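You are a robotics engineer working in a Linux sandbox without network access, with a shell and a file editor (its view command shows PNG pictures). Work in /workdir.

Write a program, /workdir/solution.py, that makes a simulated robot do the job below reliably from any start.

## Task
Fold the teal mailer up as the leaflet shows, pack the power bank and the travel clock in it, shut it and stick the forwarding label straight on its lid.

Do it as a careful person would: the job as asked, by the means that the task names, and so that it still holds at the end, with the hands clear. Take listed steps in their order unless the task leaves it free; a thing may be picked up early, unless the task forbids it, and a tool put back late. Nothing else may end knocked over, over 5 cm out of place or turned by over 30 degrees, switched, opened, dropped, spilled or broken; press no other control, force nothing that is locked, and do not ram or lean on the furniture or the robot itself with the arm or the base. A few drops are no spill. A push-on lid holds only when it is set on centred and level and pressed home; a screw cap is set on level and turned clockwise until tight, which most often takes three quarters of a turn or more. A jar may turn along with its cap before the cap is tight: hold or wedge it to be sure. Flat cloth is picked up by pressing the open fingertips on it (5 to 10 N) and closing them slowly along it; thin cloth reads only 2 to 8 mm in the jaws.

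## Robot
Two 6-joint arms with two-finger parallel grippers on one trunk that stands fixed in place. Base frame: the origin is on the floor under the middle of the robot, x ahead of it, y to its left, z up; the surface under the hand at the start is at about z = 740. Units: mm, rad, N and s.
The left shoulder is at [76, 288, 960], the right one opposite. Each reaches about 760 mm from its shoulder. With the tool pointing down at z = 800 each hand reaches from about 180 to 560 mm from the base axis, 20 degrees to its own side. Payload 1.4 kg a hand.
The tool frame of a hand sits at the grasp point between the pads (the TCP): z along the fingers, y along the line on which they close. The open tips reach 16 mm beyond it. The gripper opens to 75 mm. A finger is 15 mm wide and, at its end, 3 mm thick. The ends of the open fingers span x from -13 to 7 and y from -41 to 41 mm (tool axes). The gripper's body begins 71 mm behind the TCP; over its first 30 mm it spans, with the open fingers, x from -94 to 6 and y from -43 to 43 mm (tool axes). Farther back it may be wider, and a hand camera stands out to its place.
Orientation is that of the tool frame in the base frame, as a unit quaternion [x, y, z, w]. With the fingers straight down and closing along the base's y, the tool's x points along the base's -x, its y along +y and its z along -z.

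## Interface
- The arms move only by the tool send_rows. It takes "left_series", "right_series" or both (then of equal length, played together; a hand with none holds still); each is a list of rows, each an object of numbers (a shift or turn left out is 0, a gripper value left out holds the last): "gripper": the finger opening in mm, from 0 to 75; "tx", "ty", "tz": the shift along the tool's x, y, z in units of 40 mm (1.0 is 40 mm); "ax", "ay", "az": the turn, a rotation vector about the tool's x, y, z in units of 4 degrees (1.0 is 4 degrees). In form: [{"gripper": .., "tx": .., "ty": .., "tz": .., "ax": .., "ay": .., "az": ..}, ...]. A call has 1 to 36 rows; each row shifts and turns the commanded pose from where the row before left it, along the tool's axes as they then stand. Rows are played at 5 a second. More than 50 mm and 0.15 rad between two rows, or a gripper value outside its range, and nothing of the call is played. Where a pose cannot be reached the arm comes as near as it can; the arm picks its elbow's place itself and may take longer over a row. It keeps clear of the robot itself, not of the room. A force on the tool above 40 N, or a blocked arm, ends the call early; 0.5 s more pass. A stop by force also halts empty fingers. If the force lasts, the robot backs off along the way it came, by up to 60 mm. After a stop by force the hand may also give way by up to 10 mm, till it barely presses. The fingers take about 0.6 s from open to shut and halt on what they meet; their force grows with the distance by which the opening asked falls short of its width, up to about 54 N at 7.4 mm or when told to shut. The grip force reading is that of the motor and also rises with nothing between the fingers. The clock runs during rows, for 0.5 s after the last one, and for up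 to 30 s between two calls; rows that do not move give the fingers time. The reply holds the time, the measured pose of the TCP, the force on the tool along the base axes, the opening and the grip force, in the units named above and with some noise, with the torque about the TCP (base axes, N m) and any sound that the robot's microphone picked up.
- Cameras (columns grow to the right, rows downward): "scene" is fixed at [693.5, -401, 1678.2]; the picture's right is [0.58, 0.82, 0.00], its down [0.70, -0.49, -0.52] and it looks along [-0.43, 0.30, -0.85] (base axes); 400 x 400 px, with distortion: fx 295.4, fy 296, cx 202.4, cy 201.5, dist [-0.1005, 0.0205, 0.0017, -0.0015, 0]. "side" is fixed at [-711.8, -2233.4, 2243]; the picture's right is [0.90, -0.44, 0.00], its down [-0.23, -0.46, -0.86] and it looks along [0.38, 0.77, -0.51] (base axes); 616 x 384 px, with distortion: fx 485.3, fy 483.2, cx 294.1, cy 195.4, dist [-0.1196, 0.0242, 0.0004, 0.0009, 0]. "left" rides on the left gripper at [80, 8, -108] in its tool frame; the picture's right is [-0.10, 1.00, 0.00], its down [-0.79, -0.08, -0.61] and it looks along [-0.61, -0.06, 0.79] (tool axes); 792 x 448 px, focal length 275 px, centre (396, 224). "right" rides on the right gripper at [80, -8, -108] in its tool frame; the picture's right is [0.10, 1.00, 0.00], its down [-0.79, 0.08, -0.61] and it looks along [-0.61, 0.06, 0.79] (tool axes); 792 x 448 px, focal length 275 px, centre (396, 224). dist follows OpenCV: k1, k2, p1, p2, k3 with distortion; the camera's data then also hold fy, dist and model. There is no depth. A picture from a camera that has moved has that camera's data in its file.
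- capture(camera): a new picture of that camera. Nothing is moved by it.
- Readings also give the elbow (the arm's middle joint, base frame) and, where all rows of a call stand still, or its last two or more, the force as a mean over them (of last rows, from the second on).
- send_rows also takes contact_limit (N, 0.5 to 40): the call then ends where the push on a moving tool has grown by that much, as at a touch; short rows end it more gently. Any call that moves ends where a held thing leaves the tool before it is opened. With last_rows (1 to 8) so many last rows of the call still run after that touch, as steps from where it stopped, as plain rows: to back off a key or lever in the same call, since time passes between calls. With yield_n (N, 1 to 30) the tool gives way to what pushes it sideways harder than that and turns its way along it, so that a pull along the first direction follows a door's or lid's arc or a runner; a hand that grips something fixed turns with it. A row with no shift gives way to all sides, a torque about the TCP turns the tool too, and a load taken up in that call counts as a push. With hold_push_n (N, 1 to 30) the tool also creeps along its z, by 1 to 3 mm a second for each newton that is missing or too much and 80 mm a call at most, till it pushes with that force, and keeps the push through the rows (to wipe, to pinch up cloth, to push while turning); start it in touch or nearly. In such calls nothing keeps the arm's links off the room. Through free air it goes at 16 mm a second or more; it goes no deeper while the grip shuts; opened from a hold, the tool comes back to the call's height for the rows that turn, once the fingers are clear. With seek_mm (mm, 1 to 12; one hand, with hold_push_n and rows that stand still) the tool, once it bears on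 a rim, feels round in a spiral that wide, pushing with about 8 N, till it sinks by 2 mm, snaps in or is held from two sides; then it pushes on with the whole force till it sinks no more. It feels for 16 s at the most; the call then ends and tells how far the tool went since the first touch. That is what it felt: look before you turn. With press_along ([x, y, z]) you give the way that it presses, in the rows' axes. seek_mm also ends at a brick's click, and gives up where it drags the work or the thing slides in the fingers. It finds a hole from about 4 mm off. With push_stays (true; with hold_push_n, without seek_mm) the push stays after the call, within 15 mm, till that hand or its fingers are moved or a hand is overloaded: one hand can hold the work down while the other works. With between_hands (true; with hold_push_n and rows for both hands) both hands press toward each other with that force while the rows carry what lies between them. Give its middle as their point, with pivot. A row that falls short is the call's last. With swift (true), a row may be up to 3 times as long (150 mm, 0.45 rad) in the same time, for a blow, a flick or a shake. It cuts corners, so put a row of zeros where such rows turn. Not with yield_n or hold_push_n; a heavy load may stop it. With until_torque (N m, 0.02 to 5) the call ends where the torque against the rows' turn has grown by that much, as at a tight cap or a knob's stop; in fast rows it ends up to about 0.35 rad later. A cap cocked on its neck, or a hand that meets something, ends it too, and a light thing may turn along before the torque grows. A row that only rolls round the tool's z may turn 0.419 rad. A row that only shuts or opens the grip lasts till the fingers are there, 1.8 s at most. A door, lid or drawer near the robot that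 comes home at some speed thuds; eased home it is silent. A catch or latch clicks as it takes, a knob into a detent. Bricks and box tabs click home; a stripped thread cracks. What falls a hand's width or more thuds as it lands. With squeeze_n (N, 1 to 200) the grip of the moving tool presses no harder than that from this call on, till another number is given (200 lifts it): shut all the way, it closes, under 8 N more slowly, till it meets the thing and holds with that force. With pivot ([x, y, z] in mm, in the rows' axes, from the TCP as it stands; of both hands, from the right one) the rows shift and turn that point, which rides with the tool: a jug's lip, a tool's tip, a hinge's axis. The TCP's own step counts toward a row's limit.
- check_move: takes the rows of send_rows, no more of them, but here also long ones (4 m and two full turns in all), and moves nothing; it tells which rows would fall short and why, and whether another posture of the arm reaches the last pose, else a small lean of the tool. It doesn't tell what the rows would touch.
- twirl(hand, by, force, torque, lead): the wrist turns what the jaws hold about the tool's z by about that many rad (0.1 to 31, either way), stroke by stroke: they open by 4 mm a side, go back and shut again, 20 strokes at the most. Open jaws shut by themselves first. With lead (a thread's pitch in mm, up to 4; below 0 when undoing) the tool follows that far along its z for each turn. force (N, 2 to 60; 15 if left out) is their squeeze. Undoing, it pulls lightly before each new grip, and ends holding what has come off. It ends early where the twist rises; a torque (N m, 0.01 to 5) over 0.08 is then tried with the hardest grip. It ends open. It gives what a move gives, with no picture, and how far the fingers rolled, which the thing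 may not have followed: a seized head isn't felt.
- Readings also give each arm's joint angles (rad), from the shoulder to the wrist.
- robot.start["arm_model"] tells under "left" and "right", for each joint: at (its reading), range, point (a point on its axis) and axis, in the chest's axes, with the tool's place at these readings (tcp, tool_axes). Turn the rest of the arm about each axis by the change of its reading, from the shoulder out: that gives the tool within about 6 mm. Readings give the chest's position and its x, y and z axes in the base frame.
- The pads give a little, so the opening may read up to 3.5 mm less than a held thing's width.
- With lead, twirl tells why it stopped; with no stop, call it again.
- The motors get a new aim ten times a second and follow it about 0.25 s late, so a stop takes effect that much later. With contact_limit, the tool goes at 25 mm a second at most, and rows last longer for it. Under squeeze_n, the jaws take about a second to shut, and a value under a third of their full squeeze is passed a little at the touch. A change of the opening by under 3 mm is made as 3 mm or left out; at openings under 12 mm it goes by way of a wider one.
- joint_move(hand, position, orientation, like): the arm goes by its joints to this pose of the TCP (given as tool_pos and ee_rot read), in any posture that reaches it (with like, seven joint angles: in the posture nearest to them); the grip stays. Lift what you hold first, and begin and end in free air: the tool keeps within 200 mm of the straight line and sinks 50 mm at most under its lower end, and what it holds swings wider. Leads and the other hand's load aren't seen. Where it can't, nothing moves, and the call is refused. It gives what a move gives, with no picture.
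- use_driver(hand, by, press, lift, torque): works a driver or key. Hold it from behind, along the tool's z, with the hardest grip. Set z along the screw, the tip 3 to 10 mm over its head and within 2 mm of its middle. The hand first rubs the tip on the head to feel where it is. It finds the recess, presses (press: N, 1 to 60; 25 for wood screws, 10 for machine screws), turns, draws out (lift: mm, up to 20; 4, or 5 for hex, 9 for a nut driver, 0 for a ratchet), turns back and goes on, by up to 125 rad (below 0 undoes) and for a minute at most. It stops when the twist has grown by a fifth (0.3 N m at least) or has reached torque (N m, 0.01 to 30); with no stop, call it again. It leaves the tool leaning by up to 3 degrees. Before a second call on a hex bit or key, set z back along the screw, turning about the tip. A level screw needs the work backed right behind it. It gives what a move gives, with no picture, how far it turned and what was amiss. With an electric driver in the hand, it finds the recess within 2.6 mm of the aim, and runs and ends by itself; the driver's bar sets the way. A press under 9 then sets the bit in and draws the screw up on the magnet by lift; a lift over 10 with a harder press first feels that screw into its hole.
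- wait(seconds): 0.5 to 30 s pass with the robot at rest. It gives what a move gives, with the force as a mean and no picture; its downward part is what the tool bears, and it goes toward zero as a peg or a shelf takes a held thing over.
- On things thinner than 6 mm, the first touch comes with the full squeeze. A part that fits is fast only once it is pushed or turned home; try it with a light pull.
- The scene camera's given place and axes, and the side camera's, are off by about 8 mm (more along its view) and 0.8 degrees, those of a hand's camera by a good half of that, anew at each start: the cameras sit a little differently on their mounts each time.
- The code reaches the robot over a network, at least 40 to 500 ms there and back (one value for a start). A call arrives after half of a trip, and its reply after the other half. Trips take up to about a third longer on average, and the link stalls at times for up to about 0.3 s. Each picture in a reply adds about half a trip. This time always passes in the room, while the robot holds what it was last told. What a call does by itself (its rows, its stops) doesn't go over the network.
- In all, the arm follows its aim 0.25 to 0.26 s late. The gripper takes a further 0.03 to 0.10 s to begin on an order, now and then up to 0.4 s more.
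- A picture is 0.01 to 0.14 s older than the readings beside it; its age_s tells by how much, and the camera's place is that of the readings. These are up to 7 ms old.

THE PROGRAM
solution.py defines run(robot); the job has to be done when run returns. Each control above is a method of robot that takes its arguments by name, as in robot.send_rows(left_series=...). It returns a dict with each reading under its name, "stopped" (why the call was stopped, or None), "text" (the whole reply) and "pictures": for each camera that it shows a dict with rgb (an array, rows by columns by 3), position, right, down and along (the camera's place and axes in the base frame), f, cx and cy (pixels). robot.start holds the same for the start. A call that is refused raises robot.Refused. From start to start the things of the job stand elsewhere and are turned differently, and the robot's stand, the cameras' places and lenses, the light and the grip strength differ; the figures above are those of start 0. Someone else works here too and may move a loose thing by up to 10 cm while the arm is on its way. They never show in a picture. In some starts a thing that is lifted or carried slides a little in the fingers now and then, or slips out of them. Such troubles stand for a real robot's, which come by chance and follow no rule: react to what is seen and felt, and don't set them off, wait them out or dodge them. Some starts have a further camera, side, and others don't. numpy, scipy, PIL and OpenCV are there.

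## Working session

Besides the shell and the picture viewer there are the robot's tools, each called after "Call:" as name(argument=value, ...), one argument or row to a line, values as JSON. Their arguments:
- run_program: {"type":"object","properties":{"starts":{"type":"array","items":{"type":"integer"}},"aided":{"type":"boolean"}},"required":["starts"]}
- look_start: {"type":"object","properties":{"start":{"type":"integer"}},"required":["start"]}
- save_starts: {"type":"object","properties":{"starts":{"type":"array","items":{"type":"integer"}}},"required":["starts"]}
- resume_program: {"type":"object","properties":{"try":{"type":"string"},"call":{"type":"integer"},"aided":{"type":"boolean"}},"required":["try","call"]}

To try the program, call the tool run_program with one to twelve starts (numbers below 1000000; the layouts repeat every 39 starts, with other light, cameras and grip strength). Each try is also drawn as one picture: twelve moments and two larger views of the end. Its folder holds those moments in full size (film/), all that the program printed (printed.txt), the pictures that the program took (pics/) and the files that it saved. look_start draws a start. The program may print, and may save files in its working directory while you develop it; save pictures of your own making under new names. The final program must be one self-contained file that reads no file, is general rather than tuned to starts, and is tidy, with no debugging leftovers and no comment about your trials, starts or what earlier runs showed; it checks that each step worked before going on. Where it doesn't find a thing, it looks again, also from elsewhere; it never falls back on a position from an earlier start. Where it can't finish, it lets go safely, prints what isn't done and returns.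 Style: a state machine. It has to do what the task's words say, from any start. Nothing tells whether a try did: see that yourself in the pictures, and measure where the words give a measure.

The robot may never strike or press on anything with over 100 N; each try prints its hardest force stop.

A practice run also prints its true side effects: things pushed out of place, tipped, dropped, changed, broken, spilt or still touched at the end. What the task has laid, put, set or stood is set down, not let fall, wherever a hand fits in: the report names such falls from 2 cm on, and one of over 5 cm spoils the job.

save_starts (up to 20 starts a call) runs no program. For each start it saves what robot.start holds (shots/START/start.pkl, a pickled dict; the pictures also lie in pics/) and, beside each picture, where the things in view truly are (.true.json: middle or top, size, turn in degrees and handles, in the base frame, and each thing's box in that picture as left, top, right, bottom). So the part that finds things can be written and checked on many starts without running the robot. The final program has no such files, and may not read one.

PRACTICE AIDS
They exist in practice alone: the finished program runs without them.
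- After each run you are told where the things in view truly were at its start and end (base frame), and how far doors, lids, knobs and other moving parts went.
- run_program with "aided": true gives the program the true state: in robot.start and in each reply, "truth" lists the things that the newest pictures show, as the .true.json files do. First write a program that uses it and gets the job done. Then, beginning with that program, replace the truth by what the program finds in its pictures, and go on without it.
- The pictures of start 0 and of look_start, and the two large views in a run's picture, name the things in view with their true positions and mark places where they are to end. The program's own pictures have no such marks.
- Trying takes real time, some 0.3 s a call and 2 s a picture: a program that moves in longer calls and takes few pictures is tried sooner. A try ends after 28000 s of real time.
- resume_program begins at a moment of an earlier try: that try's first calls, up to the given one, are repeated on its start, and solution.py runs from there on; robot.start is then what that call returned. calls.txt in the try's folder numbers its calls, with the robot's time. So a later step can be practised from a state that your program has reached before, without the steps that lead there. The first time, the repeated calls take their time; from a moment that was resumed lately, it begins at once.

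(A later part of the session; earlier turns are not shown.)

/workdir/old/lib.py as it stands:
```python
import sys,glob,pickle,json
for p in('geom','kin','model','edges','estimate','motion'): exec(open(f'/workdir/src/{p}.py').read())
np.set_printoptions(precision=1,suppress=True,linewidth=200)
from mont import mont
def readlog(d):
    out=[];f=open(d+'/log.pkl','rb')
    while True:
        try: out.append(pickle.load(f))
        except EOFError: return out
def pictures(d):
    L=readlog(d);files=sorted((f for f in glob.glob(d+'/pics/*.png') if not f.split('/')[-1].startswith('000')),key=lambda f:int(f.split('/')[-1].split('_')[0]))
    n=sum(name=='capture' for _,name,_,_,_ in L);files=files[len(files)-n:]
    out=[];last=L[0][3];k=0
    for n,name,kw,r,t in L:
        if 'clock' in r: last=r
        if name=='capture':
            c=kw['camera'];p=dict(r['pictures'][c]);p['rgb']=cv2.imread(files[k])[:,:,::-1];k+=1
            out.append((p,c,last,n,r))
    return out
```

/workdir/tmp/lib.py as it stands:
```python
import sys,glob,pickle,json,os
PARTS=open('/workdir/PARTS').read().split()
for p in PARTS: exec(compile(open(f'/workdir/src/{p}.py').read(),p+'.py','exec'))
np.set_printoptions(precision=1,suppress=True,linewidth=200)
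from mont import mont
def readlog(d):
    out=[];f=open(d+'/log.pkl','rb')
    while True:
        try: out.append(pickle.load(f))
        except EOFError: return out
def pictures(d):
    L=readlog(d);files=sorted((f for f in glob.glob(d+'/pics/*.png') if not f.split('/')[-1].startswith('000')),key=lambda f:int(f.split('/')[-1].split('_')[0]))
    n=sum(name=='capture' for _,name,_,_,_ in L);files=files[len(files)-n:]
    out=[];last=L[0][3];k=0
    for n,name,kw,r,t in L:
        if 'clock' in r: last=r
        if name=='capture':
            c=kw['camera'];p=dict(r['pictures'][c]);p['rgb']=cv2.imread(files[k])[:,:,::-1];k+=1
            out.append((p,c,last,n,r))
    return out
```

```bash
cd /workdir; cat src/plan.py src/strokes.py
```

```text
# ---------------------------------------------------------------- choosing strokes and routes

class Leg:
    """Part of a stroke: tool poses in the box frame, with the opening, push and mailer's shape at each."""

    def __init__(self, poses, opening, shape, point=TIP_END, touches=(), press=0.0, way=-UP):
        self.poses, self.point = poses, np.reshape(point, (-1, 3))[0]
        count = poses.shape[:-2]
        self.openings, self.shape = np.broadcast_to(opening, count), shape
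        self.touches = np.isin(BLANK.names, touches)
        self.forces = np.broadcast_to(press, count)[..., None] * way


class Family:
    """A kind of stroke: a function that gives its cost and named legs, and the values to try for its arguments."""

    def __init__(self, build, **values):
        self.build, self.names = build, list(values)
        self.rows = np.array(list(itertools.product(*values.values())), float)

    def poses(self, shape):
        cost, legs = self.build(shape, **{name: self.rows[:, [i]] for i, name in enumerate(self.names)})
        poses = [np.broadcast_to(leg.poses, (len(self.rows),) + leg.poses.shape[-3:]) for leg in legs.values()]
        return np.broadcast_to(cost, (len(self.rows), 1))[:, 0], np.concatenate(poses, 1)


class Stroke:
    """One member of a family, for one hand."""

    def __init__(self, family, row, hand, shape):
        self.family, self.hand = family, hand
        self.values = dict(zip(family.names, family.rows[row, :, None]))
        self.margin, self.balls = 0.0, None
        self.reshape(shape)

    def reshape(self, shape):
        cost, self.legs = self.family.build(shape, **self.values)
        self.cost = float(np.sum(cost))

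    @property
    def score(self):
        return min(self.margin, Planner.AMPLE) - self.cost


class Planner:
    """Knows what is in the way, and finds strokes and routes that keep clear of it."""
    AMPLE, BERTH, APART = 14.0, 28.0, 14.0

    def __init__(self, arms, belief):
        self.arms, self.belief = arms, belief
        self.blocks = {'stand': STAND}
        self.random = np.random.default_rng(0)

    def room_gaps(self, balls, ignore=()):
        gaps = balls[..., 2] - TABLE_Z
        for name, block in self.blocks.items():
            if name not in ignore:
                gaps = np.minimum(gaps, np.where(np.arange(len(Bulk.RADII)) < Bulk.LOWER, block.gaps(balls), np.inf))
        return gaps - Bulk.RADII

    def rate(self, stroke, box, ignore=()):
        """The least room that a stroke has, to things (mm) or to the joints' limits (degrees)."""
        arm, margins, swept = self.arms[stroke.hand], [], []
        for leg in stroke.legs.values():
            q, spare = arm.model.solve(box @ leg.poses, exact=False)
            urged = q + arm.model.strain(q, rotate(box[:3, :3], leg.forces), leg.point)
            balls, commanded = (Bulk.centres(links, leg.openings) for links in (arm.model.links(q), arm.chain.forward(urged)))
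            card = BLANK.gaps(box @ BLANK.frames(leg.shape), balls) - Bulk.RADII
            card[:, leg.touches, :Bulk.FINGERS] = np.inf
            gaps = np.minimum(card.min(1), self.room_gaps(balls, ignore)) + Bulk.AT_WORK
            margins += [spare.min(), arm.model.spare(urged).min() + 4, gaps.min(), self.body_gap(commanded).min(),
                        50 - np.degrees(np.abs(np.diff(q, axis=0)).max(initial=0))]
            swept.append([balls, commanded])
        stroke.margin, stroke.balls = min(margins), np.concatenate(swept, 1)

    @staticmethod
    def body_gap(commanded):
        """The room left before the robot would refuse a command as too near its own stand."""
        return (STAND.gaps(commanded) - Bulk.RADII)[..., :Bulk.LOWER].min(-1) - 12

    def strokes(self, families, box, shape, hands=HANDS, count=1, limit=150, ignore=(), least=0):
        """The best strokes of some families, the best first."""
        promising = []
        for family in families:
            cost, poses = family.poses(shape)
            for hand in hands:
                spare = self.arms[hand].model.solve(box @ poses, exact=False)[1].min(1)
                bound = np.minimum(spare, self.AMPLE) - cost
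                promising += [(bound[row], family, row, hand) for row in np.flatnonzero(spare > 0)]
        promising.sort(key=lambda entry: -entry[0])
        found = []
        for bound, family, row, hand in promising[:limit]:
            if len(found) >= count and found[count - 1].score >= bound:
                break
            stroke = Stroke(family, row, hand, shape)
            self.rate(stroke, box, ignore)
            if stroke.margin > least:
                found = sorted(found + [stroke], key=lambda s: -s.score)
        return found[:count]

    def pair(self, works, holds, box, shape):
        """The best stroke for one hand together with a hold for the other, and their score."""
        best = None, None, -np.inf
        for hand in HANDS:
            workers = self.strokes(works, box, shape, [hand], count=10)
            if not workers:
                continue
            shapes = np.concatenate([np.reshape(leg.shape, (-1, BLANK.count)) for leg in workers[0].legs.values()])
            panels = box @ BLANK.frames(shapes)
            for hold in self.strokes(holds, box, shape, [OTHER[hand]], count=60):
                pressed = hold.balls[:, -1]
                card = BLANK.gaps(panels, pressed[0]) - Bulk.RADII + Bulk.AT_WORK
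                card[:, hold.legs['press'].touches, :Bulk.FINGERS] = np.inf
                for work in workers:
                    margin, cost = min(work.margin, hold.margin, card.min(), self.AMPLE), work.cost + hold.cost
                    if margin > 0 and margin - cost > best[2]:
                        margin = min(margin, min(map(np.min, map(Bulk.between, pressed, work.balls))) - self.APART)
                        if margin > 0 and margin - cost > best[2]:
                            best = work, hold, margin - cost
        return best

    def route(self, hand, goal, opening):
        """Joint angles by way of which the hand gets to a frame, clear of everything."""
        arm, others = self.arms[hand], self.arms[OTHER[hand]].balls
        panels = self.belief.box() @ BLANK.frames(self.belief.shape)

        def gaps(q):
            balls, commanded = (Bulk.centres(links, opening) for links in (arm.model.links(q), arm.chain.forward(q)))
            card = BLANK.gaps(panels, balls).min(-2) - Bulk.RADII
            arms = np.minimum(Bulk.between(balls, others[0]), Bulk.between(commanded, others[1]))
            return np.minimum(np.min([card, self.room_gaps(balls), arms], (0, -1)), self.body_gap(commanded) + 12)

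        def length(a, b):
            return np.linalg.norm((a - b) * (400, 400, 330, 230, 180, 110), axis=-1)
        ends = np.array([arm.q, arm.joint_path(goal)])
        end_gaps = gaps(ends)

        def clear(q):
            allowed = np.min([gap + 0.2 * length(q, end) for gap, end in zip(end_gaps, ends)], 0)
            return gaps(q) > np.minimum(self.BERTH, allowed) - 3
        backed = [frame(None, up * UP) @ T @ frame(None, -back * UP) for T in (arm.tool, goal)
                  for back, up in ((40, 0), (90, 0), (0, 40), (0, 90), (60, 60), (30, 150))]
        backed, spare = arm.model.solve(np.array(backed), exact=False)
        about = ends[0] + self.random.uniform(-0.2, 1.2, (90, 1)) * (ends[1] - ends[0])
        about += self.random.normal((0, -0.25, 0, -0.1, 0, 0), (0.3, 0.3, 0.25, 0.4, 0.3, 0.4), (90, 6))
        nodes = np.r_[backed[spare > 0], np.clip(about, *(arm.chain.limits + (0.15, -0.15)).T)]
        nodes = np.r_[ends, nodes[clear(nodes)]]
        costs, checked = length(nodes[:, None], nodes) + 40, set()
        for _ in range(400):
            before = csgraph.dijkstra(csr_matrix(costs), indices=1, return_predecessors=True)[1]
            if before[0] < 0:
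                break
            way = [0]
            while way[-1] != 1:
                way.append(before[way[-1]])
            for a, b in zip(way, way[1:]):
                if (a, b) not in checked and not clear(np.linspace(nodes[a], nodes[b], int(costs[a, b] / 14))).all():
                    costs[a, b] = costs[b, a] = 0
                    break
                checked.add((a, b))
            else:
                return self.paced(nodes[way], length)
        raise Setback(f'the {hand} hand has no free way')

    @staticmethod
    def paced(corners, length):
        """Rows along straight lines of joint angles, slow at the corners."""
        rows = []
        for a, b in zip(corners, corners[1:]):
            t = np.linspace(0, 1, int(length(a, b) / 32) + 3)[1:, None]
            rows.append(a + (b - a) * (t - 0.7 * np.sin(2 * np.pi * t) / (2 * np.pi)))
        return np.concatenate(rows)


# ---------------------------------------------------------------- strokes
#
# Most strokes are laid out in a crease's frame: x out along the unfolded panel, y along the crease, z the way
# it folds. The fingers close across the crease. 'side' is the end of the crease that the camera faces, 'lean'
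# tilts the hand toward its camera, 'roll' tilts it the way the panel folds.

LENGTH = {'front': FRONT_END - FLOOR_Y, 'front_ear': 50.6, 'back_ear': 50.6, 'wing': 53.0, 'inner': INNER_END - INNER_X, 'tuck': TUCK_END - TUCK_Y}


def across(side, lean, roll):
    return rot_y(-roll) @ pointing(-UP, vectors(0, side, 0)) @ rot_y(-lean)


def fingertip(lean, offset=0.0):
    """The tool point that touches first when the hand leans; offset picks a finger."""
    return vectors(np.clip(0.4 * lean, -4, 4), offset, 16)


def pinch_stroke(name, push=14, length=None, gap=6, inward=0.2):
    """One fingertip pins the card behind a crease, the other catches the flap's edge, and the hand rolls it up."""
    length = length or LENGTH[name.rstrip('RL')]
    inside = WIDE - length - gap

    def build(shape, side, lean, roll, along):
        crease, start = BLANK.crease(name, shape), shape[BLANK.index[name]]
        touches = (name, BLANK.names[BLANK.parent[BLANK.index[name]]])

        def leg(rolls, heights, opening, angles, press=0.0, inward=0.0):
            point = fingertip(lean, -side * opening / 2)
            poses = crease @ placed(across(side, lean, rolls), vectors(-inside, along, heights), point)
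            return Leg(poses, opening, BLANK.changed(shape, **{name: angles}), fingertip(lean, -side * 28), touches,
                       push * press, -UP - inward * crease[:3, 0])
        steps = np.array([0.5, 1, 1, 0.7, 0.4])
        return 0.05 * np.abs(lean - 10) + 0.25 * (55 - roll), {
            'near': leg(-2.4, np.array([55, 9]), WIDE, start),
            'press': leg(-2.4, np.array([5, 1, -2, -2, 0, 0, 0]), WIDE, start, np.array([0, 0, 0, 0, 0.3, 0.65, 1])),
            'shut': leg(-2.4, np.array([0]), length + inside, start, 1, inward),
            'roll': leg(roll * steps, 0, length + inside - 2, 45 * steps, 1, inward),
            'open': leg(0.4 * roll, np.array([0]), WIDE, 20, 0.7),
            'leave': leg(roll * np.array([0.4, 0.2]), np.array([25, 60]), WIDE, 20)}
    return build


def hold_stroke(panels, at):
    """Both open fingertips press flat panels to the table."""
    def build(shape, x, y, facing, lean, opening=50.0):
        R = rot_z(facing) @ across(1, lean, 0)
        shape = BLANK.changed(shape, **dict.fromkeys(panels, 0.0))

        def leg(heights, press):
            poses = placed(R, vectors(at[0] + x, at[1] + y, heights), fingertip(lean))
            return Leg(poses, opening, shape, fingertip(lean), panels, press)
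        return 0.04 * np.abs(lean - 10), {
            'near': leg(np.array([50, 12]), 0), 'press': leg(np.array([4, 0, 0, 0]), np.array([0, 4, 8, 10]))}
    return build


def held(name, lean, side, along, depth, angles):
    """The tool's frame, in a crease's frame, with a flap between its fingers."""
    reach = LENGTH[name.rstrip('RL')] - depth
    return placed(across(side, lean, angles - 90), vectors(reach * cos(angles), along, reach * sin(angles)), fingertip(lean))


def bite_legs(name, shape, side, lean, along, slope, aloft=False):
    """The fingers come down a slope, one under a raised flap and one over it, and shut. Also gives their depth."""
    length, crease, start = LENGTH[name.rstrip('RL')], BLANK.crease(name, shape), shape[BLANK.index[name]]
    R, point = across(side, lean, slope - 90), fingertip(lean)
    depth = 22.0 if aloft else np.minimum(24, (length * sin(start) - 4.0) / sin(slope))
    opening = 54.0 if aloft else 36.0
    aside = opening / 2 - (6 if aloft else np.clip((start - 10) / 4, 2, 16))
    u = length * cos(start) - depth * cos(slope) - aside * sin(slope)
    z = length * sin(start) - depth * sin(slope) + aside * cos(slope)
    way = np.array([60, 34])
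    outside = (u + way * cos(slope), z + way * sin(slope)) if start > 30 or aloft else (u + 26, z + np.array([40, 0]))
    return depth, {
        'near': Leg(crease @ placed(R, vectors(outside[0], along, outside[1]), point), opening, shape),
        'in': Leg(crease @ placed(R, vectors(u, along, z), point), opening, shape, touches=(name,)),
        'shut': Leg(crease @ held(name, lean, side, along, depth, slope), 0.0, shape, touches=(name,))}


def wall_stroke(ear, end=156, rest=86, aloft=False):
    """A hand takes an ear by its faces, and by it folds the ear's wall right over and back upright."""
    wall = ear.split('_')[0]

    def build(shape, side, lean, along, slope, middle, last):
        depth, legs = bite_legs(ear, shape, side, lean, along, slope, aloft)

        def leg(angles, opening=0.0, back=0.0):
            bends = middle + np.where(angles < 90, slope - middle, 1.1 * (middle - last)) * cos(angles)
            poses = BLANK.crease(ear, BLANK.changed(shape, **{wall: angles})) @ held(ear, lean, side, along, depth, bends)
            return Leg(poses @ frame(None, -np.reshape(back, (-1, 1)) * UP), opening,
                       BLANK.changed(shape, **{wall: angles, ear: bends}), touches=(ear,))
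        legs.update(over=leg(np.linspace(14, end, 10)), back=leg(np.linspace(end - 16, rest, 4)),
                    leave=leg(np.array([rest, rest]), 36.0, [15, 50]))
        return 0.08 * np.abs(slope - 35) + 0.05 * np.abs(last), legs
    return build


def flap_stroke(name, end=154):
    """A hand takes a raised flap by its faces, folds it right over and brings it back upright."""
    def build(shape, side, lean, along, slope):
        depth, legs = bite_legs(name, shape, side, lean, along, slope)

        def leg(angles, opening=0.0, back=0.0):
            poses = BLANK.crease(name, shape) @ held(name, lean, side, along, depth, angles)
            return Leg(poses @ frame(None, -np.reshape(back, (-1, 1)) * UP), opening,
                       BLANK.changed(shape, **{name: angles}), touches=(name,))
        legs.update(over=leg(np.linspace(70, end, 6)), back=leg(np.linspace(end - 16, 86, 4)),
                    leave=leg(np.array([86, 86]), 36.0, [15, 50]))
        return 0.08 * np.abs(slope - 35) + 0.05 * np.abs(lean), legs
    return build


def clamp_stroke(name, push=7.0):
    """A hand takes a standing panel by its faces."""
    def build(shape, side, lean, along):
        grip = BLANK.crease(name, shape) @ held(name, lean, side, along, 24, shape[BLANK.index[name]])

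        def leg(back, opening, press=0.0):
            return Leg(grip @ frame(None, -np.reshape(back, (-1, 1)) * UP), opening, shape, touches=(name,), press=press)
        return 0.05 * np.abs(lean - 10), {
            'near': leg([70, 42], 30.0), 'in': leg([0], 30.0), 'press': leg([0], 0.0, push)}
    return build


def poke_stroke(name, radius, push, end=158, sink=0.0):
    """The shut fingertips push a flap right over, and let it come back."""
    point = np.array([0, 0, 12.0])

    def build(shape, up, along, lean, twist, first, last):
        crease, start = BLANK.crease(name, shape), shape[BLANK.index[name]]

        def leg(angles, gap, press=0.0, back=0.0):
            slopes = first + (last - first) * np.clip(angles / 130, 0, 1)
            R = across(up, lean, slopes - 90) @ rot_z(twist)
            place = vectors(radius * cos(angles) + gap * sin(angles), along, radius * sin(angles) - gap * cos(angles))
            way = rotate(crease[:3, :3], vectors(-sin(angles), 0, cos(angles))) - sink * np.clip(angles / 45 - 1.5, 0, 1)[:, None] * UP
            poses = crease @ placed(R, place, point) @ frame(None, -np.reshape(back, (-1, 1)) * UP)
            return Leg(poses, 0.0, BLANK.changed(shape, **{name: angles}), point, (name,), press, way)
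        over, back = np.linspace(start, end, 9), np.linspace(end - 18, 78, 4)
        return 0.05 * np.abs(first + 35) + 0.04 * np.abs(last - 45) + 0.06 * np.abs(lean - 35), {
            'near': leg(np.array([start, start]), np.array([20, 14]), back=[45, 0]),
            'over': leg(over, 6, push * np.clip((over - start) / 25, 0, 1)),
            'back': leg(back, 6, push * (back - 78) / 70),
            'leave': leg(np.array([78, 78]), 14, back=[5, 55])}
    return build


def roll_stroke(end, radius=44.0, moment=170.0):
    """One fingertip rolls a side up and over; the other finger backs the outer wall, and the two shut on it."""
    panels = [name + end for name in ('outer', 'top', 'inner')]

    def build(shape, side, lean, along, first):
        crease = BLANK.crease(panels[0], shape)

        def leg(outer, bend, slopes, gap=3.0, load=0.0, back=0.0, opening=None):
            outer, bend, slopes = (np.asarray(v, float) for v in (outer, bend, slopes))
            shapes, flap = BLANK.changed(shape, **dict(zip(panels, (outer, bend, bend)))), outer + 2 * bend
            u = WALL * cos(outer) + 7 * cos(outer + bend) + radius * cos(flap) + gap * sin(flap)
            z = WALL * sin(outer) + 7 * sin(outer + bend) + radius * sin(flap) - gap * cos(flap)
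            if opening is None:
                opening = np.where(flap > 140, (6 - u) / sin(slopes), np.clip(z - 25, 4, 66))
            point = fingertip(lean, -side * opening / 2)
            poses = crease @ placed(across(side, lean, slopes - 90), vectors(u, along, z), point)
            lever = np.where(bend > 30, radius, np.hypot(u, z))
            way = rotate(crease[:3, :3], vectors(-sin(flap) * (flap < 180), 0, cos(flap)))
            return Leg(poses @ frame(None, -np.reshape(back, (-1, 1)) * UP), opening, shapes, fingertip(lean), panels,
                       load * moment / lever, way)
        rise = np.array([12, 24, 38, 52, 66, 80, 90, 90])
        return 0.06 * np.abs(lean - 20) + 0.2 * np.abs(first - 35), {
            'near': leg([5, 5], 0, first, back=[70, 30]),
            'up': leg(rise, np.array([0, 0, 1, 2, 3, 4, 6, 20]), first + (58 - first) * np.clip(rise / 45 - 1, 0, 1), load=1),
            'over': leg([90, 89, 88, 87, 87, 87], [32, 42, 50, 57, 64, 71], [62, 72, 84, 90, 90, 90], load=1),
            'shut': leg([88, 89], [79, 88], 90),
            'leave': leg([90, 90], [88, 88], 90, back=[0, 75], opening=30.0)}
    return build


def ear_clamp(ear, push=7.0, upright=88.0):
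    """A hand takes a folded ear from above, and by it holds the ear's wall upright."""
    wall = ear.split('_')[0]
    up = 1 if ear in ('back_earR', 'front_earL') else -1

    def build(shape, lean, depth):
        def leg(shape, back, opening, press=0.0):
            grip = held(ear, lean - 90, -up, up * (FLOOR_Y + 27), depth, shape[BLANK.index[ear]])
            poses = BLANK.crease(ear, shape) @ grip @ frame(None, -np.reshape(back, (-1, 1)) * UP)
            return Leg(poses, opening, shape, touches=('front_ear' + ear[-1], 'back_ear' + ear[-1]), press=press)
        return 0.05 * np.abs(lean - 25), {
            'near': leg(shape, [85, 50], 36.0), 'in': leg(shape, [0], 36.0),
            'press': leg(BLANK.changed(shape, **{wall: upright, ear: 90.0}), [0], 0.0, push)}
    return build


def nudge_stroke(end, radius=125.0, upright=95.0):
    """The shut fingertips push the back wall upright, from behind a wing."""
    point, s = np.array([0, 0, 12.0]), 1 if end == 'R' else -1

    def build(shape, lean, slope, twist):
        crease, start = BLANK.crease('back', shape), shape[BLANK.index['back']]

        def leg(angles, gap, back=0.0):
            angles = np.asarray(angles, float)
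            place = vectors(radius * cos(angles) + gap * sin(angles), -s * 108, radius * sin(angles) - gap * cos(angles))
            poses = crease @ placed(across(-s, lean, slope - 90) @ rot_z(twist), place, point)
            return Leg(poses @ frame(None, -np.reshape(back, (-1, 1)) * UP), 0.0, BLANK.changed(shape, back=angles),
                       point, ('wing' + end,))
        return 0.05 * np.abs(slope - 50), {
            'near': leg([start, start], 20, [50, 0]), 'push': leg(np.linspace(start, upright, 4), 6),
            'leave': leg([76, 76], 20, [0, 50])}
    return build
```

```bash
cd /workdir; cat src/dev.py; cat tmp/lay.py dry.py
```

```text
import pickle, time, sys, os, warnings
warnings.filterwarnings('ignore', category=RuntimeWarning)
np.set_printoptions(precision=1, suppress=True, linewidth=200)
DEV = open('dev.txt', 'w')

class Log:
    def __init__(s, robot):
        s.robot = robot; s.start = robot.start; s.Refused = robot.Refused; s.n = 0; s.truth = {}
        s.f = open('log.pkl', 'wb'); s.dump('start', {}, robot.start)
    def dump(s, name, kw, r):
        r = dict(r); r['pictures'] = {c: {k: v for k, v in p.items() if k != 'rgb'} for c, p in r.get('pictures', {}).items()}
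        s.now = {t['name']: t for t in r.get('truth', [])}; s.truth.update(s.now)
        pickle.dump((s.n, name, kw, r, time.time()), s.f); s.f.flush()
        for l in r.get('text', '').split('\n'):
            if 'short' in l or 'stopped' in l or 'sound' in l or 'hear' in l or 'click' in l: print('   !!', s.n, l, file=DEV, flush=True)
    def __getattr__(s, name):
        def call(**kw):
            s.n += 1
            r = getattr(s.robot, name)(**kw); s.dump(name, kw, r); return r
        return call

SHORT = {'teal mailer ' + k: v for k, v in {'front wall': 'front', 'back wall': 'back', 'lid': 'lid', 'tuck flap': 'tuck', **{f'{a} {b}': c + d for a, d in (('left', 'L'), ('right', 'R')) for b, c in (('front ear', 'front_ear'), ('back ear', 'back_ear'), ('lid wing', 'wing'), ('outer wall', 'outer'), ('wall top', 'top'), ('inner wall', 'inner'))}}.items()}
def true_angles(log): return {SHORT[n]: t['now'] for n, t in log.now.items() if n in SHORT}
HOME = {'left': [230, 330, 960], 'right': [230, -330, 960]}


class Lab:
    def __init__(s, robot, resume=None):
        s.robot = Log(robot)
        st = pickle.load(open(resume, 'rb')) if resume else None
        if st: s.robot.start = st['start']; s.robot.n = st['n']
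        s.first = {k: v for k, v in s.robot.start.items() if k != 'pictures'}
        s.rig = Rig(s.robot); s.arms = s.rig.arms
        s.belief = Belief({h: s.arms[h].model for h in HANDS}); s.planner = Planner(s.arms, s.belief); s.extra = {}
        if st:
            s.belief.adopt(st['mean'], st['cov']); s.robot.truth.update(st['truth']); s.extra = st.get('extra', {})
            for h in HANDS: s.arms[h].__dict__.update(st['arms'][h])
        s.place_things()

    def place_things(s):
        for n in ('power bank', 'travel clock', 'forwarding label'):
            t = s.robot.truth.get(n)
            if t and n == 'forwarding label': s.planner.blocks['feeder'] = Block(frame(rot_z(t['yaw'] + 90), t['centre']) @ frame(None, (36, 0, -37)), (72, 61, 39))
            elif t: s.planner.blocks[n] = Block(frame(rot_z(t['yaw']), t['centre']), np.array(t['size']) / 2)

    def say(s, *a):
        print(s.robot.n, *a, file=DEV, flush=True)

    def save(s, name):
        arms = {h: {k: v for k, v in a.__dict__.items() if k not in ('chain', 'model')} for h, a in s.arms.items()}
        pickle.dump(dict(start=s.first, n=s.robot.n, mean=s.belief.mean, cov=s.belief.cov, arms=arms, truth=s.robot.truth, extra=s.extra), open(f'ck_{name}.pkl', 'wb'))
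        s.say('checkpoint', name)

    def tip(s, hand, point=TIP_END):
        return apply(inverse(s.belief.box()) @ s.arms[hand].tool, point)

    def state(s, tag='', hand=None, cams=()):
        for c in cams: s.robot.capture(camera=c)
        m = s.robot.now.get('teal mailer', {})
        s.say(tag, *([f'tip {s.tip(hand)} w {s.arms[hand].width} F {s.arms[hand].force}'] if hand else []), '|', m.get('centre'), m.get('yaw'), m.get('tilt'),
              ' '.join(f'{k}={v:.0f}' for k, v in sorted(true_angles(s.robot).items()) if abs(v) > 5.5).replace('ront', '').replace('ack', '').replace('_ear', 'e').replace('uter', '').replace('nner', '').replace('top', 't'))

    def travel(s, hand, goal, opening=None):
        arm = s.arms[hand]
        path = s.planner.route(hand, goal, max(arm.width, opening or 0))
        s.rig.play({hand: (arm.commands(path), opening)}, rest=2)

    def home(s, *hands):
        for h in hands or HANDS: s.travel(h, frame(DOWN, HOME[h]), WIDE)

    def leg(s, stroke, name, part=slice(None), openings=None, **kw):
        leg, box = stroke.legs[name], s.belief.box()
        return s.rig.move(stroke.hand, box @ leg.poses[part], leg.openings[part] if openings is None else openings, rotate(box[:3, :3], leg.forces[part]), leg.point, **kw)

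    def look(s, hand, shift=0, twist=0, true_shape=True, reaches=(20, 14, 9, 6, 4, 3)):
        shot = s.rig.shot(hand)
        if true_shape:
            for k, v in true_angles(s.robot).items(): s.belief.expect(k, v, 1.0)
        s.belief.loosen(shift, twist)
        mean, cov, ed = s.belief.fit([shot], reaches); s.belief.adopt(mean, cov)
        s.say('look', hand, *([len(ed[0].miss), ed[0].sought, np.median(abs(ed[0].miss)).round(2)] if ed else []), s.belief.mean[s.belief.PLACE], 'true', s.robot.truth['teal mailer']['centre'], s.robot.truth['teal mailer']['yaw'])

    def true_shape(s, cam='scene'):
        s.robot.capture(camera=cam)
        for k, v in true_angles(s.robot).items(): s.belief.expect(k, v, 1.0)

    def calibrate(s, count=6):
        m = s.robot.truth['teal mailer']; c = np.array(m['centre']); rng = np.random.default_rng(2)
        s.belief.put(c[0], c[1], m['yaw'], 15, 3)
        s.home()
        shots = {h: [] for h in HANDS}
        for h in HANDS:
            arm, sg = s.arms[h], SIDE[h]
            while len(shots[h]) < count:
                p = c + [rng.uniform(-130, 100), sg*rng.uniform(-40, 200), 0]; p[2] = rng.uniform(800, 900)
                R = rot_z(-sg*rng.uniform(-40, 110)) @ rot_y(rng.uniform(-30, 25)) @ rot_x(rng.uniform(-35, 35)) @ DOWN
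                cam = p + R @ [80, 0, -108]; v = R @ unit([-.45, 0, .89])
                hit = cam + v*(740-cam[2])/v[2]
                if v[2] > -0.4 or np.linalg.norm(hit-c) > 130 or p[0] < 280 or (p[2] < 860 and p[1] > 170): continue
                if arm.model.solve(frame(R, p))[1] < 8: continue
                s.travel(h, frame(R, p), WIDE); s.rig.grip(h, WIDE); shots[h].append(s.rig.shot(h))
            s.home(h)
            s.say(h, 'tips', s.belief.see_fingertips(h, shots[h][0].view, fingertip_pixels([x.view for x in shots[h]])))
        for i in range(count):
            for h in HANDS:
                mean, cov, ed = s.belief.fit([shots[h][i]], (30, 20, 14, 9, 6, 4, 3) if i < 3 else (9, 6, 4, 3)); s.belief.adopt(mean, cov)
        s.say('calibrated', s.belief.mean[s.belief.PLACE])

    def choose(s, *families, **kw):
        t = time.time(); found = s.planner.strokes(families, s.belief.box(), s.belief.shape, **kw)
        if not found: raise Setback('no stroke')
        s.say('chose', found[0].hand, {k: round(float(v[0])) for k, v in found[0].values.items()}, 'margin', round(found[0].margin), f'{time.time() - t:.1f}s')
        return found[0]

    def pair(s, works, holds):
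        t = time.time(); w, h, score = s.planner.pair(works, holds, s.belief.box(), s.belief.shape)
        if w is None: raise Setback('no pair')
        s.say('pair', w.hand, {k: round(float(v[0])) for k, v in w.values.items()}, round(w.margin), 'hold', {k: round(float(v[0])) for k, v in h.values.items()}, round(h.margin), 'score', round(score), f'{time.time() - t:.1f}s')
        return w, h

    def hold(s, st):
        near = st.legs['near']; s.travel(st.hand, s.belief.box() @ near.poses[0], near.openings[0])
        s.leg(st, 'near', part=slice(1, 2), rest=1); s.leg(st, 'press', rest=1)

    def unhold(s, st):
        leg, box = st.legs['press'], s.belief.box()
        s.rig.move(st.hand, box @ np.r_[leg.poses[::-1], st.legs['near'].poses[::-1]], None, np.r_[leg.forces[::-1], np.zeros((2, 3))], leg.point)

    def probe(s, tag, st, name):
        leg = next(iter(st.legs.values())); arm = s.arms[st.hand]; s.robot.capture(camera=st.hand)
        K = s.belief.box() @ BLANK.crease(name, s.belief.shape); p = apply(inverse(K) @ arm.tool, leg.point)
        s.state(f'{tag} tip {p} r {np.hypot(p[0], p[2]):.0f} a {np.degrees(np.arctan2(p[2], p[0])):.0f} w {arm.width} F {K[:3, :3].T @ arm.force}')

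    def pinch(L, name, roll, leans, alongs, push=14, squeeze=8, gap=5, hands=HANDS):
        st = L.choose(Family(pinch_stroke(name, push, None, gap, 0.15), side=(1, -1), lean=leans, roll=[roll], along=alongs), hands=hands); h = st.hand; arm = L.arms[h]
        side = st.values['side'][0]; lean = st.values['lean'][0]; K = BLANK.crease(name, L.belief.shape)
        def tips(): return ' '.join(str(apply(inverse(L.belief.box() @ K) @ arm.tool, fingertip(lean, s * side * arm.width / 2))) for s in (-1, 1))
        def state(tag, cams=()): L.state(f'{tag} {tips()} w {arm.width} F {(L.belief.box() @ K)[:3, :3].T @ arm.force}', cams=cams)
        near = st.legs['near']; L.travel(h, L.belief.box() @ near.poses[0], WIDE); L.look(h, 1, .3)
        L.leg(st, 'near', part=slice(1, 2), rest=2); L.rig.settle(h, L.belief.box() @ near.poses[1], near.point)
        L.leg(st, 'press', rest=2)
        L.leg(st, 'shut', openings=54, squeeze_n=squeeze, rest=3); state('shut')
        try:
            L.leg(st, 'roll', part=slice(0, 3), openings=54, angle=7); state('top', [h])
            L.leg(st, 'roll', part=slice(3, 5), openings=54, angle=7); state('back', [h])
            L.leg(st, 'open', rest=2)
        except Setback as e: L.say(e); L.rig.grip(h, WIDE)
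        L.leg(st, 'leave', squeeze_n=200); L.look(h, 2, .5); state('done')
        return h

    def bite(L, w, name):
        near = w.legs['near']; L.travel(w.hand, L.belief.box() @ near.poses[0], near.openings[0]); L.look(w.hand, 2, .5); w.reshape(L.belief.shape); near = w.legs['near']
        L.leg(w, 'near', part=slice(1, 2), rest=2); L.rig.settle(w.hand, L.belief.box() @ near.poses[1], near.point)
        L.leg(w, 'in', step=6, rest=1); L.probe('in', w, name)
        L.leg(w, 'shut', rest=3); L.probe('shut', w, name)

    def sync(L, hand):
        """place from truth, refined by a look"""
        L.true_shape(); m = L.robot.truth['teal mailer']; off = L.extra.setdefault('off', np.zeros(3))
        if L.robot.now: L.belief.put(m['centre'][0] + off[0], m['centre'][1] + off[1], m['yaw'] + off[2], 4, 1.5)
        L.look(hand)

    def fold(L, w, name, probes=(4,)):
        n = len(w.legs['over'].poses)
        for part in (slice(0, n - 2), slice(n - 2, n - 1), slice(n - 1, n)): L.leg(w, 'over', part=part, step=10); L.probe('over', w, name)
        L.leg(w, 'back', step=10); L.probe('back', w, name)
        L.rig.grip(w.hand, 36); L.leg(w, 'leave'); L.sync(w.hand); L.state('folded')

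    def poke(L, w, name):
        near = w.legs['near']; L.travel(w.hand, L.belief.box() @ near.poses[0], 0); L.look(w.hand, 2, .5); w.reshape(L.belief.shape); near = w.legs['near']
        L.leg(w, 'near', part=slice(1, 2), rest=2); L.rig.settle(w.hand, L.belief.box() @ near.poses[1], near.point)
        L.leg(w, 'over', part=slice(0, 7), step=8); L.follow(w, 'over', name, part=slice(7, 9))
        L.leg(w, 'back', step=8)
        L.leg(w, 'leave'); L.belief.expect(name, 84, 3); L.look(w.hand, 2, .5); L.state('poked')

    def follow(L, w, name, tag, offset=None, tolerance=4, most=22, part=slice(None)):
        leg, box, arm = w.legs[name], L.belief.box(), L.arms[w.hand]; offset = np.zeros(3) if offset is None else offset
        for pose, opening, force in list(zip(box @ leg.poses, leg.openings, rotate(box[:3, :3], leg.forces)))[part]:
            for _ in range(3):
                L.rig.move(w.hand, frame(None, offset) @ pose, opening, force, leg.point, step=8)
                error = apply(pose, leg.point) - apply(arm.tool, leg.point)
                offset = offset + 0.8 * error; offset *= min(1, most / np.linalg.norm(offset))
                if np.linalg.norm(error) < tolerance: break
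            L.probe(f'{name} e {box[:3, :3].T @ error} o {box[:3, :3].T @ offset}', w, tag)
        return offset

    def nudge(L, w):
        near = w.legs['near']; L.travel(w.hand, L.belief.box() @ near.poses[0], 0); L.leg(w, 'near', part=slice(1, 2)); L.leg(w, 'push', step=8, rest=2); L.state('pushed', cams=['scene'])
        L.leg(w, 'leave', step=6); L.belief.expect('back', 78, 2); L.true_shape(); L.state('nudged')

    def tilt(L, s, deg):
        p = np.array([-s * FLOOR_X, 0, 0]); h = L.extra['holder']
        goal = L.belief.box() @ placed(rot_y(-s * deg), p, p) @ L.extra['grip']
        L.rig.move(h, goal, step=6, angle=3, rest=2); L.rig.settle(h, goal); L.state('tilted', h, ['scene'])

    def drag(L, w, x, y, yaw):
        """carry the box by the flap just bitten"""
        p = L.belief.mean[L.belief.PLACE]; a = p[[0, 1, 5]].copy(); b = np.array([x, y, a[2] + wrap(yaw - a[2])]); grip = w.legs['shut'].poses[-1]; goals = []
        for t in np.linspace(0, 1, 7)[1:]:
            p[[0, 1, 5]] = a + t * (b - a); goals.append(L.belief.box() @ grip)
        L.rig.move(w.hand, goals, step=12, angle=4, rest=2); L.rig.settle(w.hand, goals[-1]); L.state('dragged', w.hand, ['scene'])

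    def clamp(L, st):
        near = st.legs['near']; h = st.hand; L.travel(h, L.belief.box() @ near.poses[0], near.openings[0]); L.look(h, 2, .5); st.reshape(L.belief.shape); near = st.legs['near']
        L.leg(st, 'near', part=slice(1, 2), rest=1); L.leg(st, 'in', rest=2); L.rig.settle(h, L.belief.box() @ st.legs['in'].poses[-1])
        L.rig.grip(h, 0, rest=3); L.extra['grip'] = inverse(L.belief.box()) @ L.arms[h].tool; L.extra['holder'] = h; L.state('clamped', h, [h])

    def shift(L, x=None, y=None, yaw=None, lift=0, press=0):
        h = L.extra['holder']; p = L.belief.mean[L.belief.PLACE]
        if x is not None: p[0], p[1], p[5] = x, y, yaw
        i = L.belief.PLACE.start
        for k, v, sp in ((2, 741.4 + lift, 4 if lift else .05), (3, 0, 3 if lift else .02), (4, 0, 3 if lift else .02)): L.belief.reset(i + k, v, sp)
        goal = L.belief.box() @ L.extra['grip']
        L.rig.move(h, goal, step=12, angle=4, rest=2)
        if press: L.rig.move(h, [goal] * 3, forces=np.array([.4, .8, 1])[:, None] * press * -UP, rest=2)
        else: L.rig.settle(h, goal)
        L.state('shifted', h, ['scene'])

    def unclamp(L):
        h = L.extra['holder']; L.rig.move(h, L.belief.box() @ L.extra['grip'], rest=1); L.rig.grip(h, 30); L.rig.move(h, L.arms[h].tool @ frame(None, (0, 0, -65))); L.sync(h)

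    def carry(L, x, y, yaw, hands=HANDS, keep=False, sides=(1, -1), alongs=(-40, 0, 40), leans=(-15, 0, 15, 30)):
        fam = Family(clamp_stroke('front'), side=sides, lean=leans, along=alongs); target = frame(rot_z(yaw), (x, y, 741.4)); best = None
        for st in L.planner.strokes([fam], L.belief.box(), L.belief.shape, hands, count=20):
            a = st.score; L.planner.rate(st, target)
            if best is None or min(a, st.score) > best[0]: best = min(a, st.score), st
        L.say('carry', best[1].hand, best[1].values, best[0]); L.clamp(best[1]); L.shift(x, y, yaw)
        if not keep: L.unclamp()
        return best[1].hand


def run(robot):
    import traceback
    try: trial(robot)
    except Exception: print(''.join(l for l in traceback.format_exc().splitlines(True) if not l.strip().startswith(('~', '^')))[-900:], file=DEV, flush=True)
from lib import *
import time
st=pickle.load(open('/workdir/shots/3/start.pkl','rb'));A={h:Arm(h,st) for h in HANDS}
B=Belief({h:A[h].model for h in HANDS});P=Planner(A,B)
FLAT=np.zeros(BLANK.count)
def box(x,y,yaw): return frame(rot_z(yaw),(x,y,TABLE_Z+CARD/2))
def show(s): return s.hand[0]+' '+' '.join(f'{k}={v[0]:.0f}' for k,v in s.values.items())+f' m={s.margin:.0f} s={s.score:.0f}'
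def nm(i): return 'tip' if i%18<7 and i<36 else 'fin' if i<36 else 'palm' if i<48 else 'cyl' if i<53 else 'cam' if i<60 else 'wrist' if i<65 else 'arm'
def explain(s,bx):
    arm=A[s.hand]
    for n,leg in s.legs.items():
        q,spare=arm.model.solve(bx@leg.poses,exact=False);balls=Bulk.centres(arm.model.links(q),leg.openings)
        card=BLANK.gaps(bx@BLANK.frames(leg.shape),balls)-Bulk.RADII+Bulk.AT_WORK;card[:,leg.touches,:Bulk.FINGERS]=np.inf
        room=P.room_gaps(balls)+Bulk.AT_WORK;i=np.unravel_index(card.argmin(),card.shape);j=np.unravel_index(room.argmin(),room.shape)
        print(f'  {n}: spare {spare.min():.0f}@{spare.argmin()} q{np.degrees(q[spare.argmin()]).round()} card {card.min():.0f}@{i[0]} {BLANK.names[i[1]]} {nm(i[2])} room {room.min():.0f}@{j[0]} {nm(j[1])} body {P.body_gap(balls).min():.0f}')
def best(fam,bx,shape,hands=HANDS,limit=300):
    out=[]
    cost,poses=fam.poses(shape)
    for h in hands:
        spare=A[h].model.solve(bx@poses,exact=False)[1].min(1);bound=np.minimum(spare,14)-cost
        for r in np.argsort(-bound)[:limit]:
            if out and max(o.score for o in out)>=bound[r]: break
            s=Stroke(fam,r,h,shape);P.rate(s,bx);out.append(s)
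    return max(out,key=lambda s:s.score)
"""Kinematic dry run of solution.py: catches crashes and unreachable poses."""
import sys,os,pickle,runpy,numpy as np
os.makedirs('/workdir/tmp/dry',exist_ok=True);os.chdir('/workdir/tmp/dry')
S=runpy.run_path('/workdir/solution.py');G=S['run'].__globals__
Rotation=G['Rotation'];N=sys.argv[1] if len(sys.argv)>1 else '3'
class Fake:
    class Refused(Exception):pass
    def __init__(s):
        s.start=pickle.load(open(f'/workdir/shots/{N}/start.pkl','rb'));s.arms=None
        import json
        s.start['truth']=json.load(open(f'/workdir/shots/{N}/pics/000_scene.true.json'))['things'];s.pics=s.start['pictures']
    def link(s):
        if s.arms is None:
            import gc
            rig=[o for o in gc.get_objects() if type(o).__name__=='Rig'][0]
            s.rig=rig;s.arms=rig.arms;s.q={h:a.q.copy() for h,a in s.arms.items()};s.w={h:a.width for h,a in s.arms.items()};s.clock=0
    def reply(s):
        r=dict(s.start);r['pictures']={};r['stopped']=None;r['text']='';r['clock']=s.clock;r['truth']=[]
        for h,a in s.arms.items():
            T=a.chain.forward(s.q[h])[0];r[h+'_tool_pos']=T[:3,3];r[h+'_ee_rot']=Rotation.from_matrix(T[:3,:3]).as_quat()
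            r[h+'_joint angles']=np.insert(s.q[h],2,0);r[h+'_grip_width']=s.w[h]
        return r
    def send_rows(s,**kw):
        s.link()
        for h,a in s.arms.items():
            rows=kw.get(h+'_series')
            if not rows:continue
            assert len(rows)<=36
            for r in rows:
                assert 40*np.linalg.norm([r.get(k,0) for k in('tx','ty','tz')])<=50 and np.radians(4*np.linalg.norm([r.get(k,0) for k in('ax','ay','az')]))<=.15
                if 'gripper' in r: s.w[h]=max(r['gripper'],2)
            s.q[h]=a.q_command-np.clip(a.q_command-s.q[h],-a.FRICTION,a.FRICTION);n=len(rows)
        s.clock+=.7+.2*n
        return s.reply()
    def wait(s,seconds): s.link();s.clock+=seconds;return s.reply()
    def check_move(s,**kw): return {'text':''}
    def capture(s,camera):
        s.link();p=dict(s.pics[camera]);p['rgb']=np.zeros_like(p['rgb'])
        if camera in s.arms:
            a=s.arms[camera];C=a.chain.forward(s.q[camera])[0]@a.model.mount
            p.update(position=C[:3,3],right=C[:3,0],down=C[:3,1],along=C[:3,2])
        return {'pictures':{camera:p},'truth':[],'text':''}
f=Fake()
try: S['run'](f);print('dry done, clock',round(getattr(f,'clock',0)))
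finally: os.system('grep -e chose -e pair -e Error -e Setback -e line dev.txt')
```

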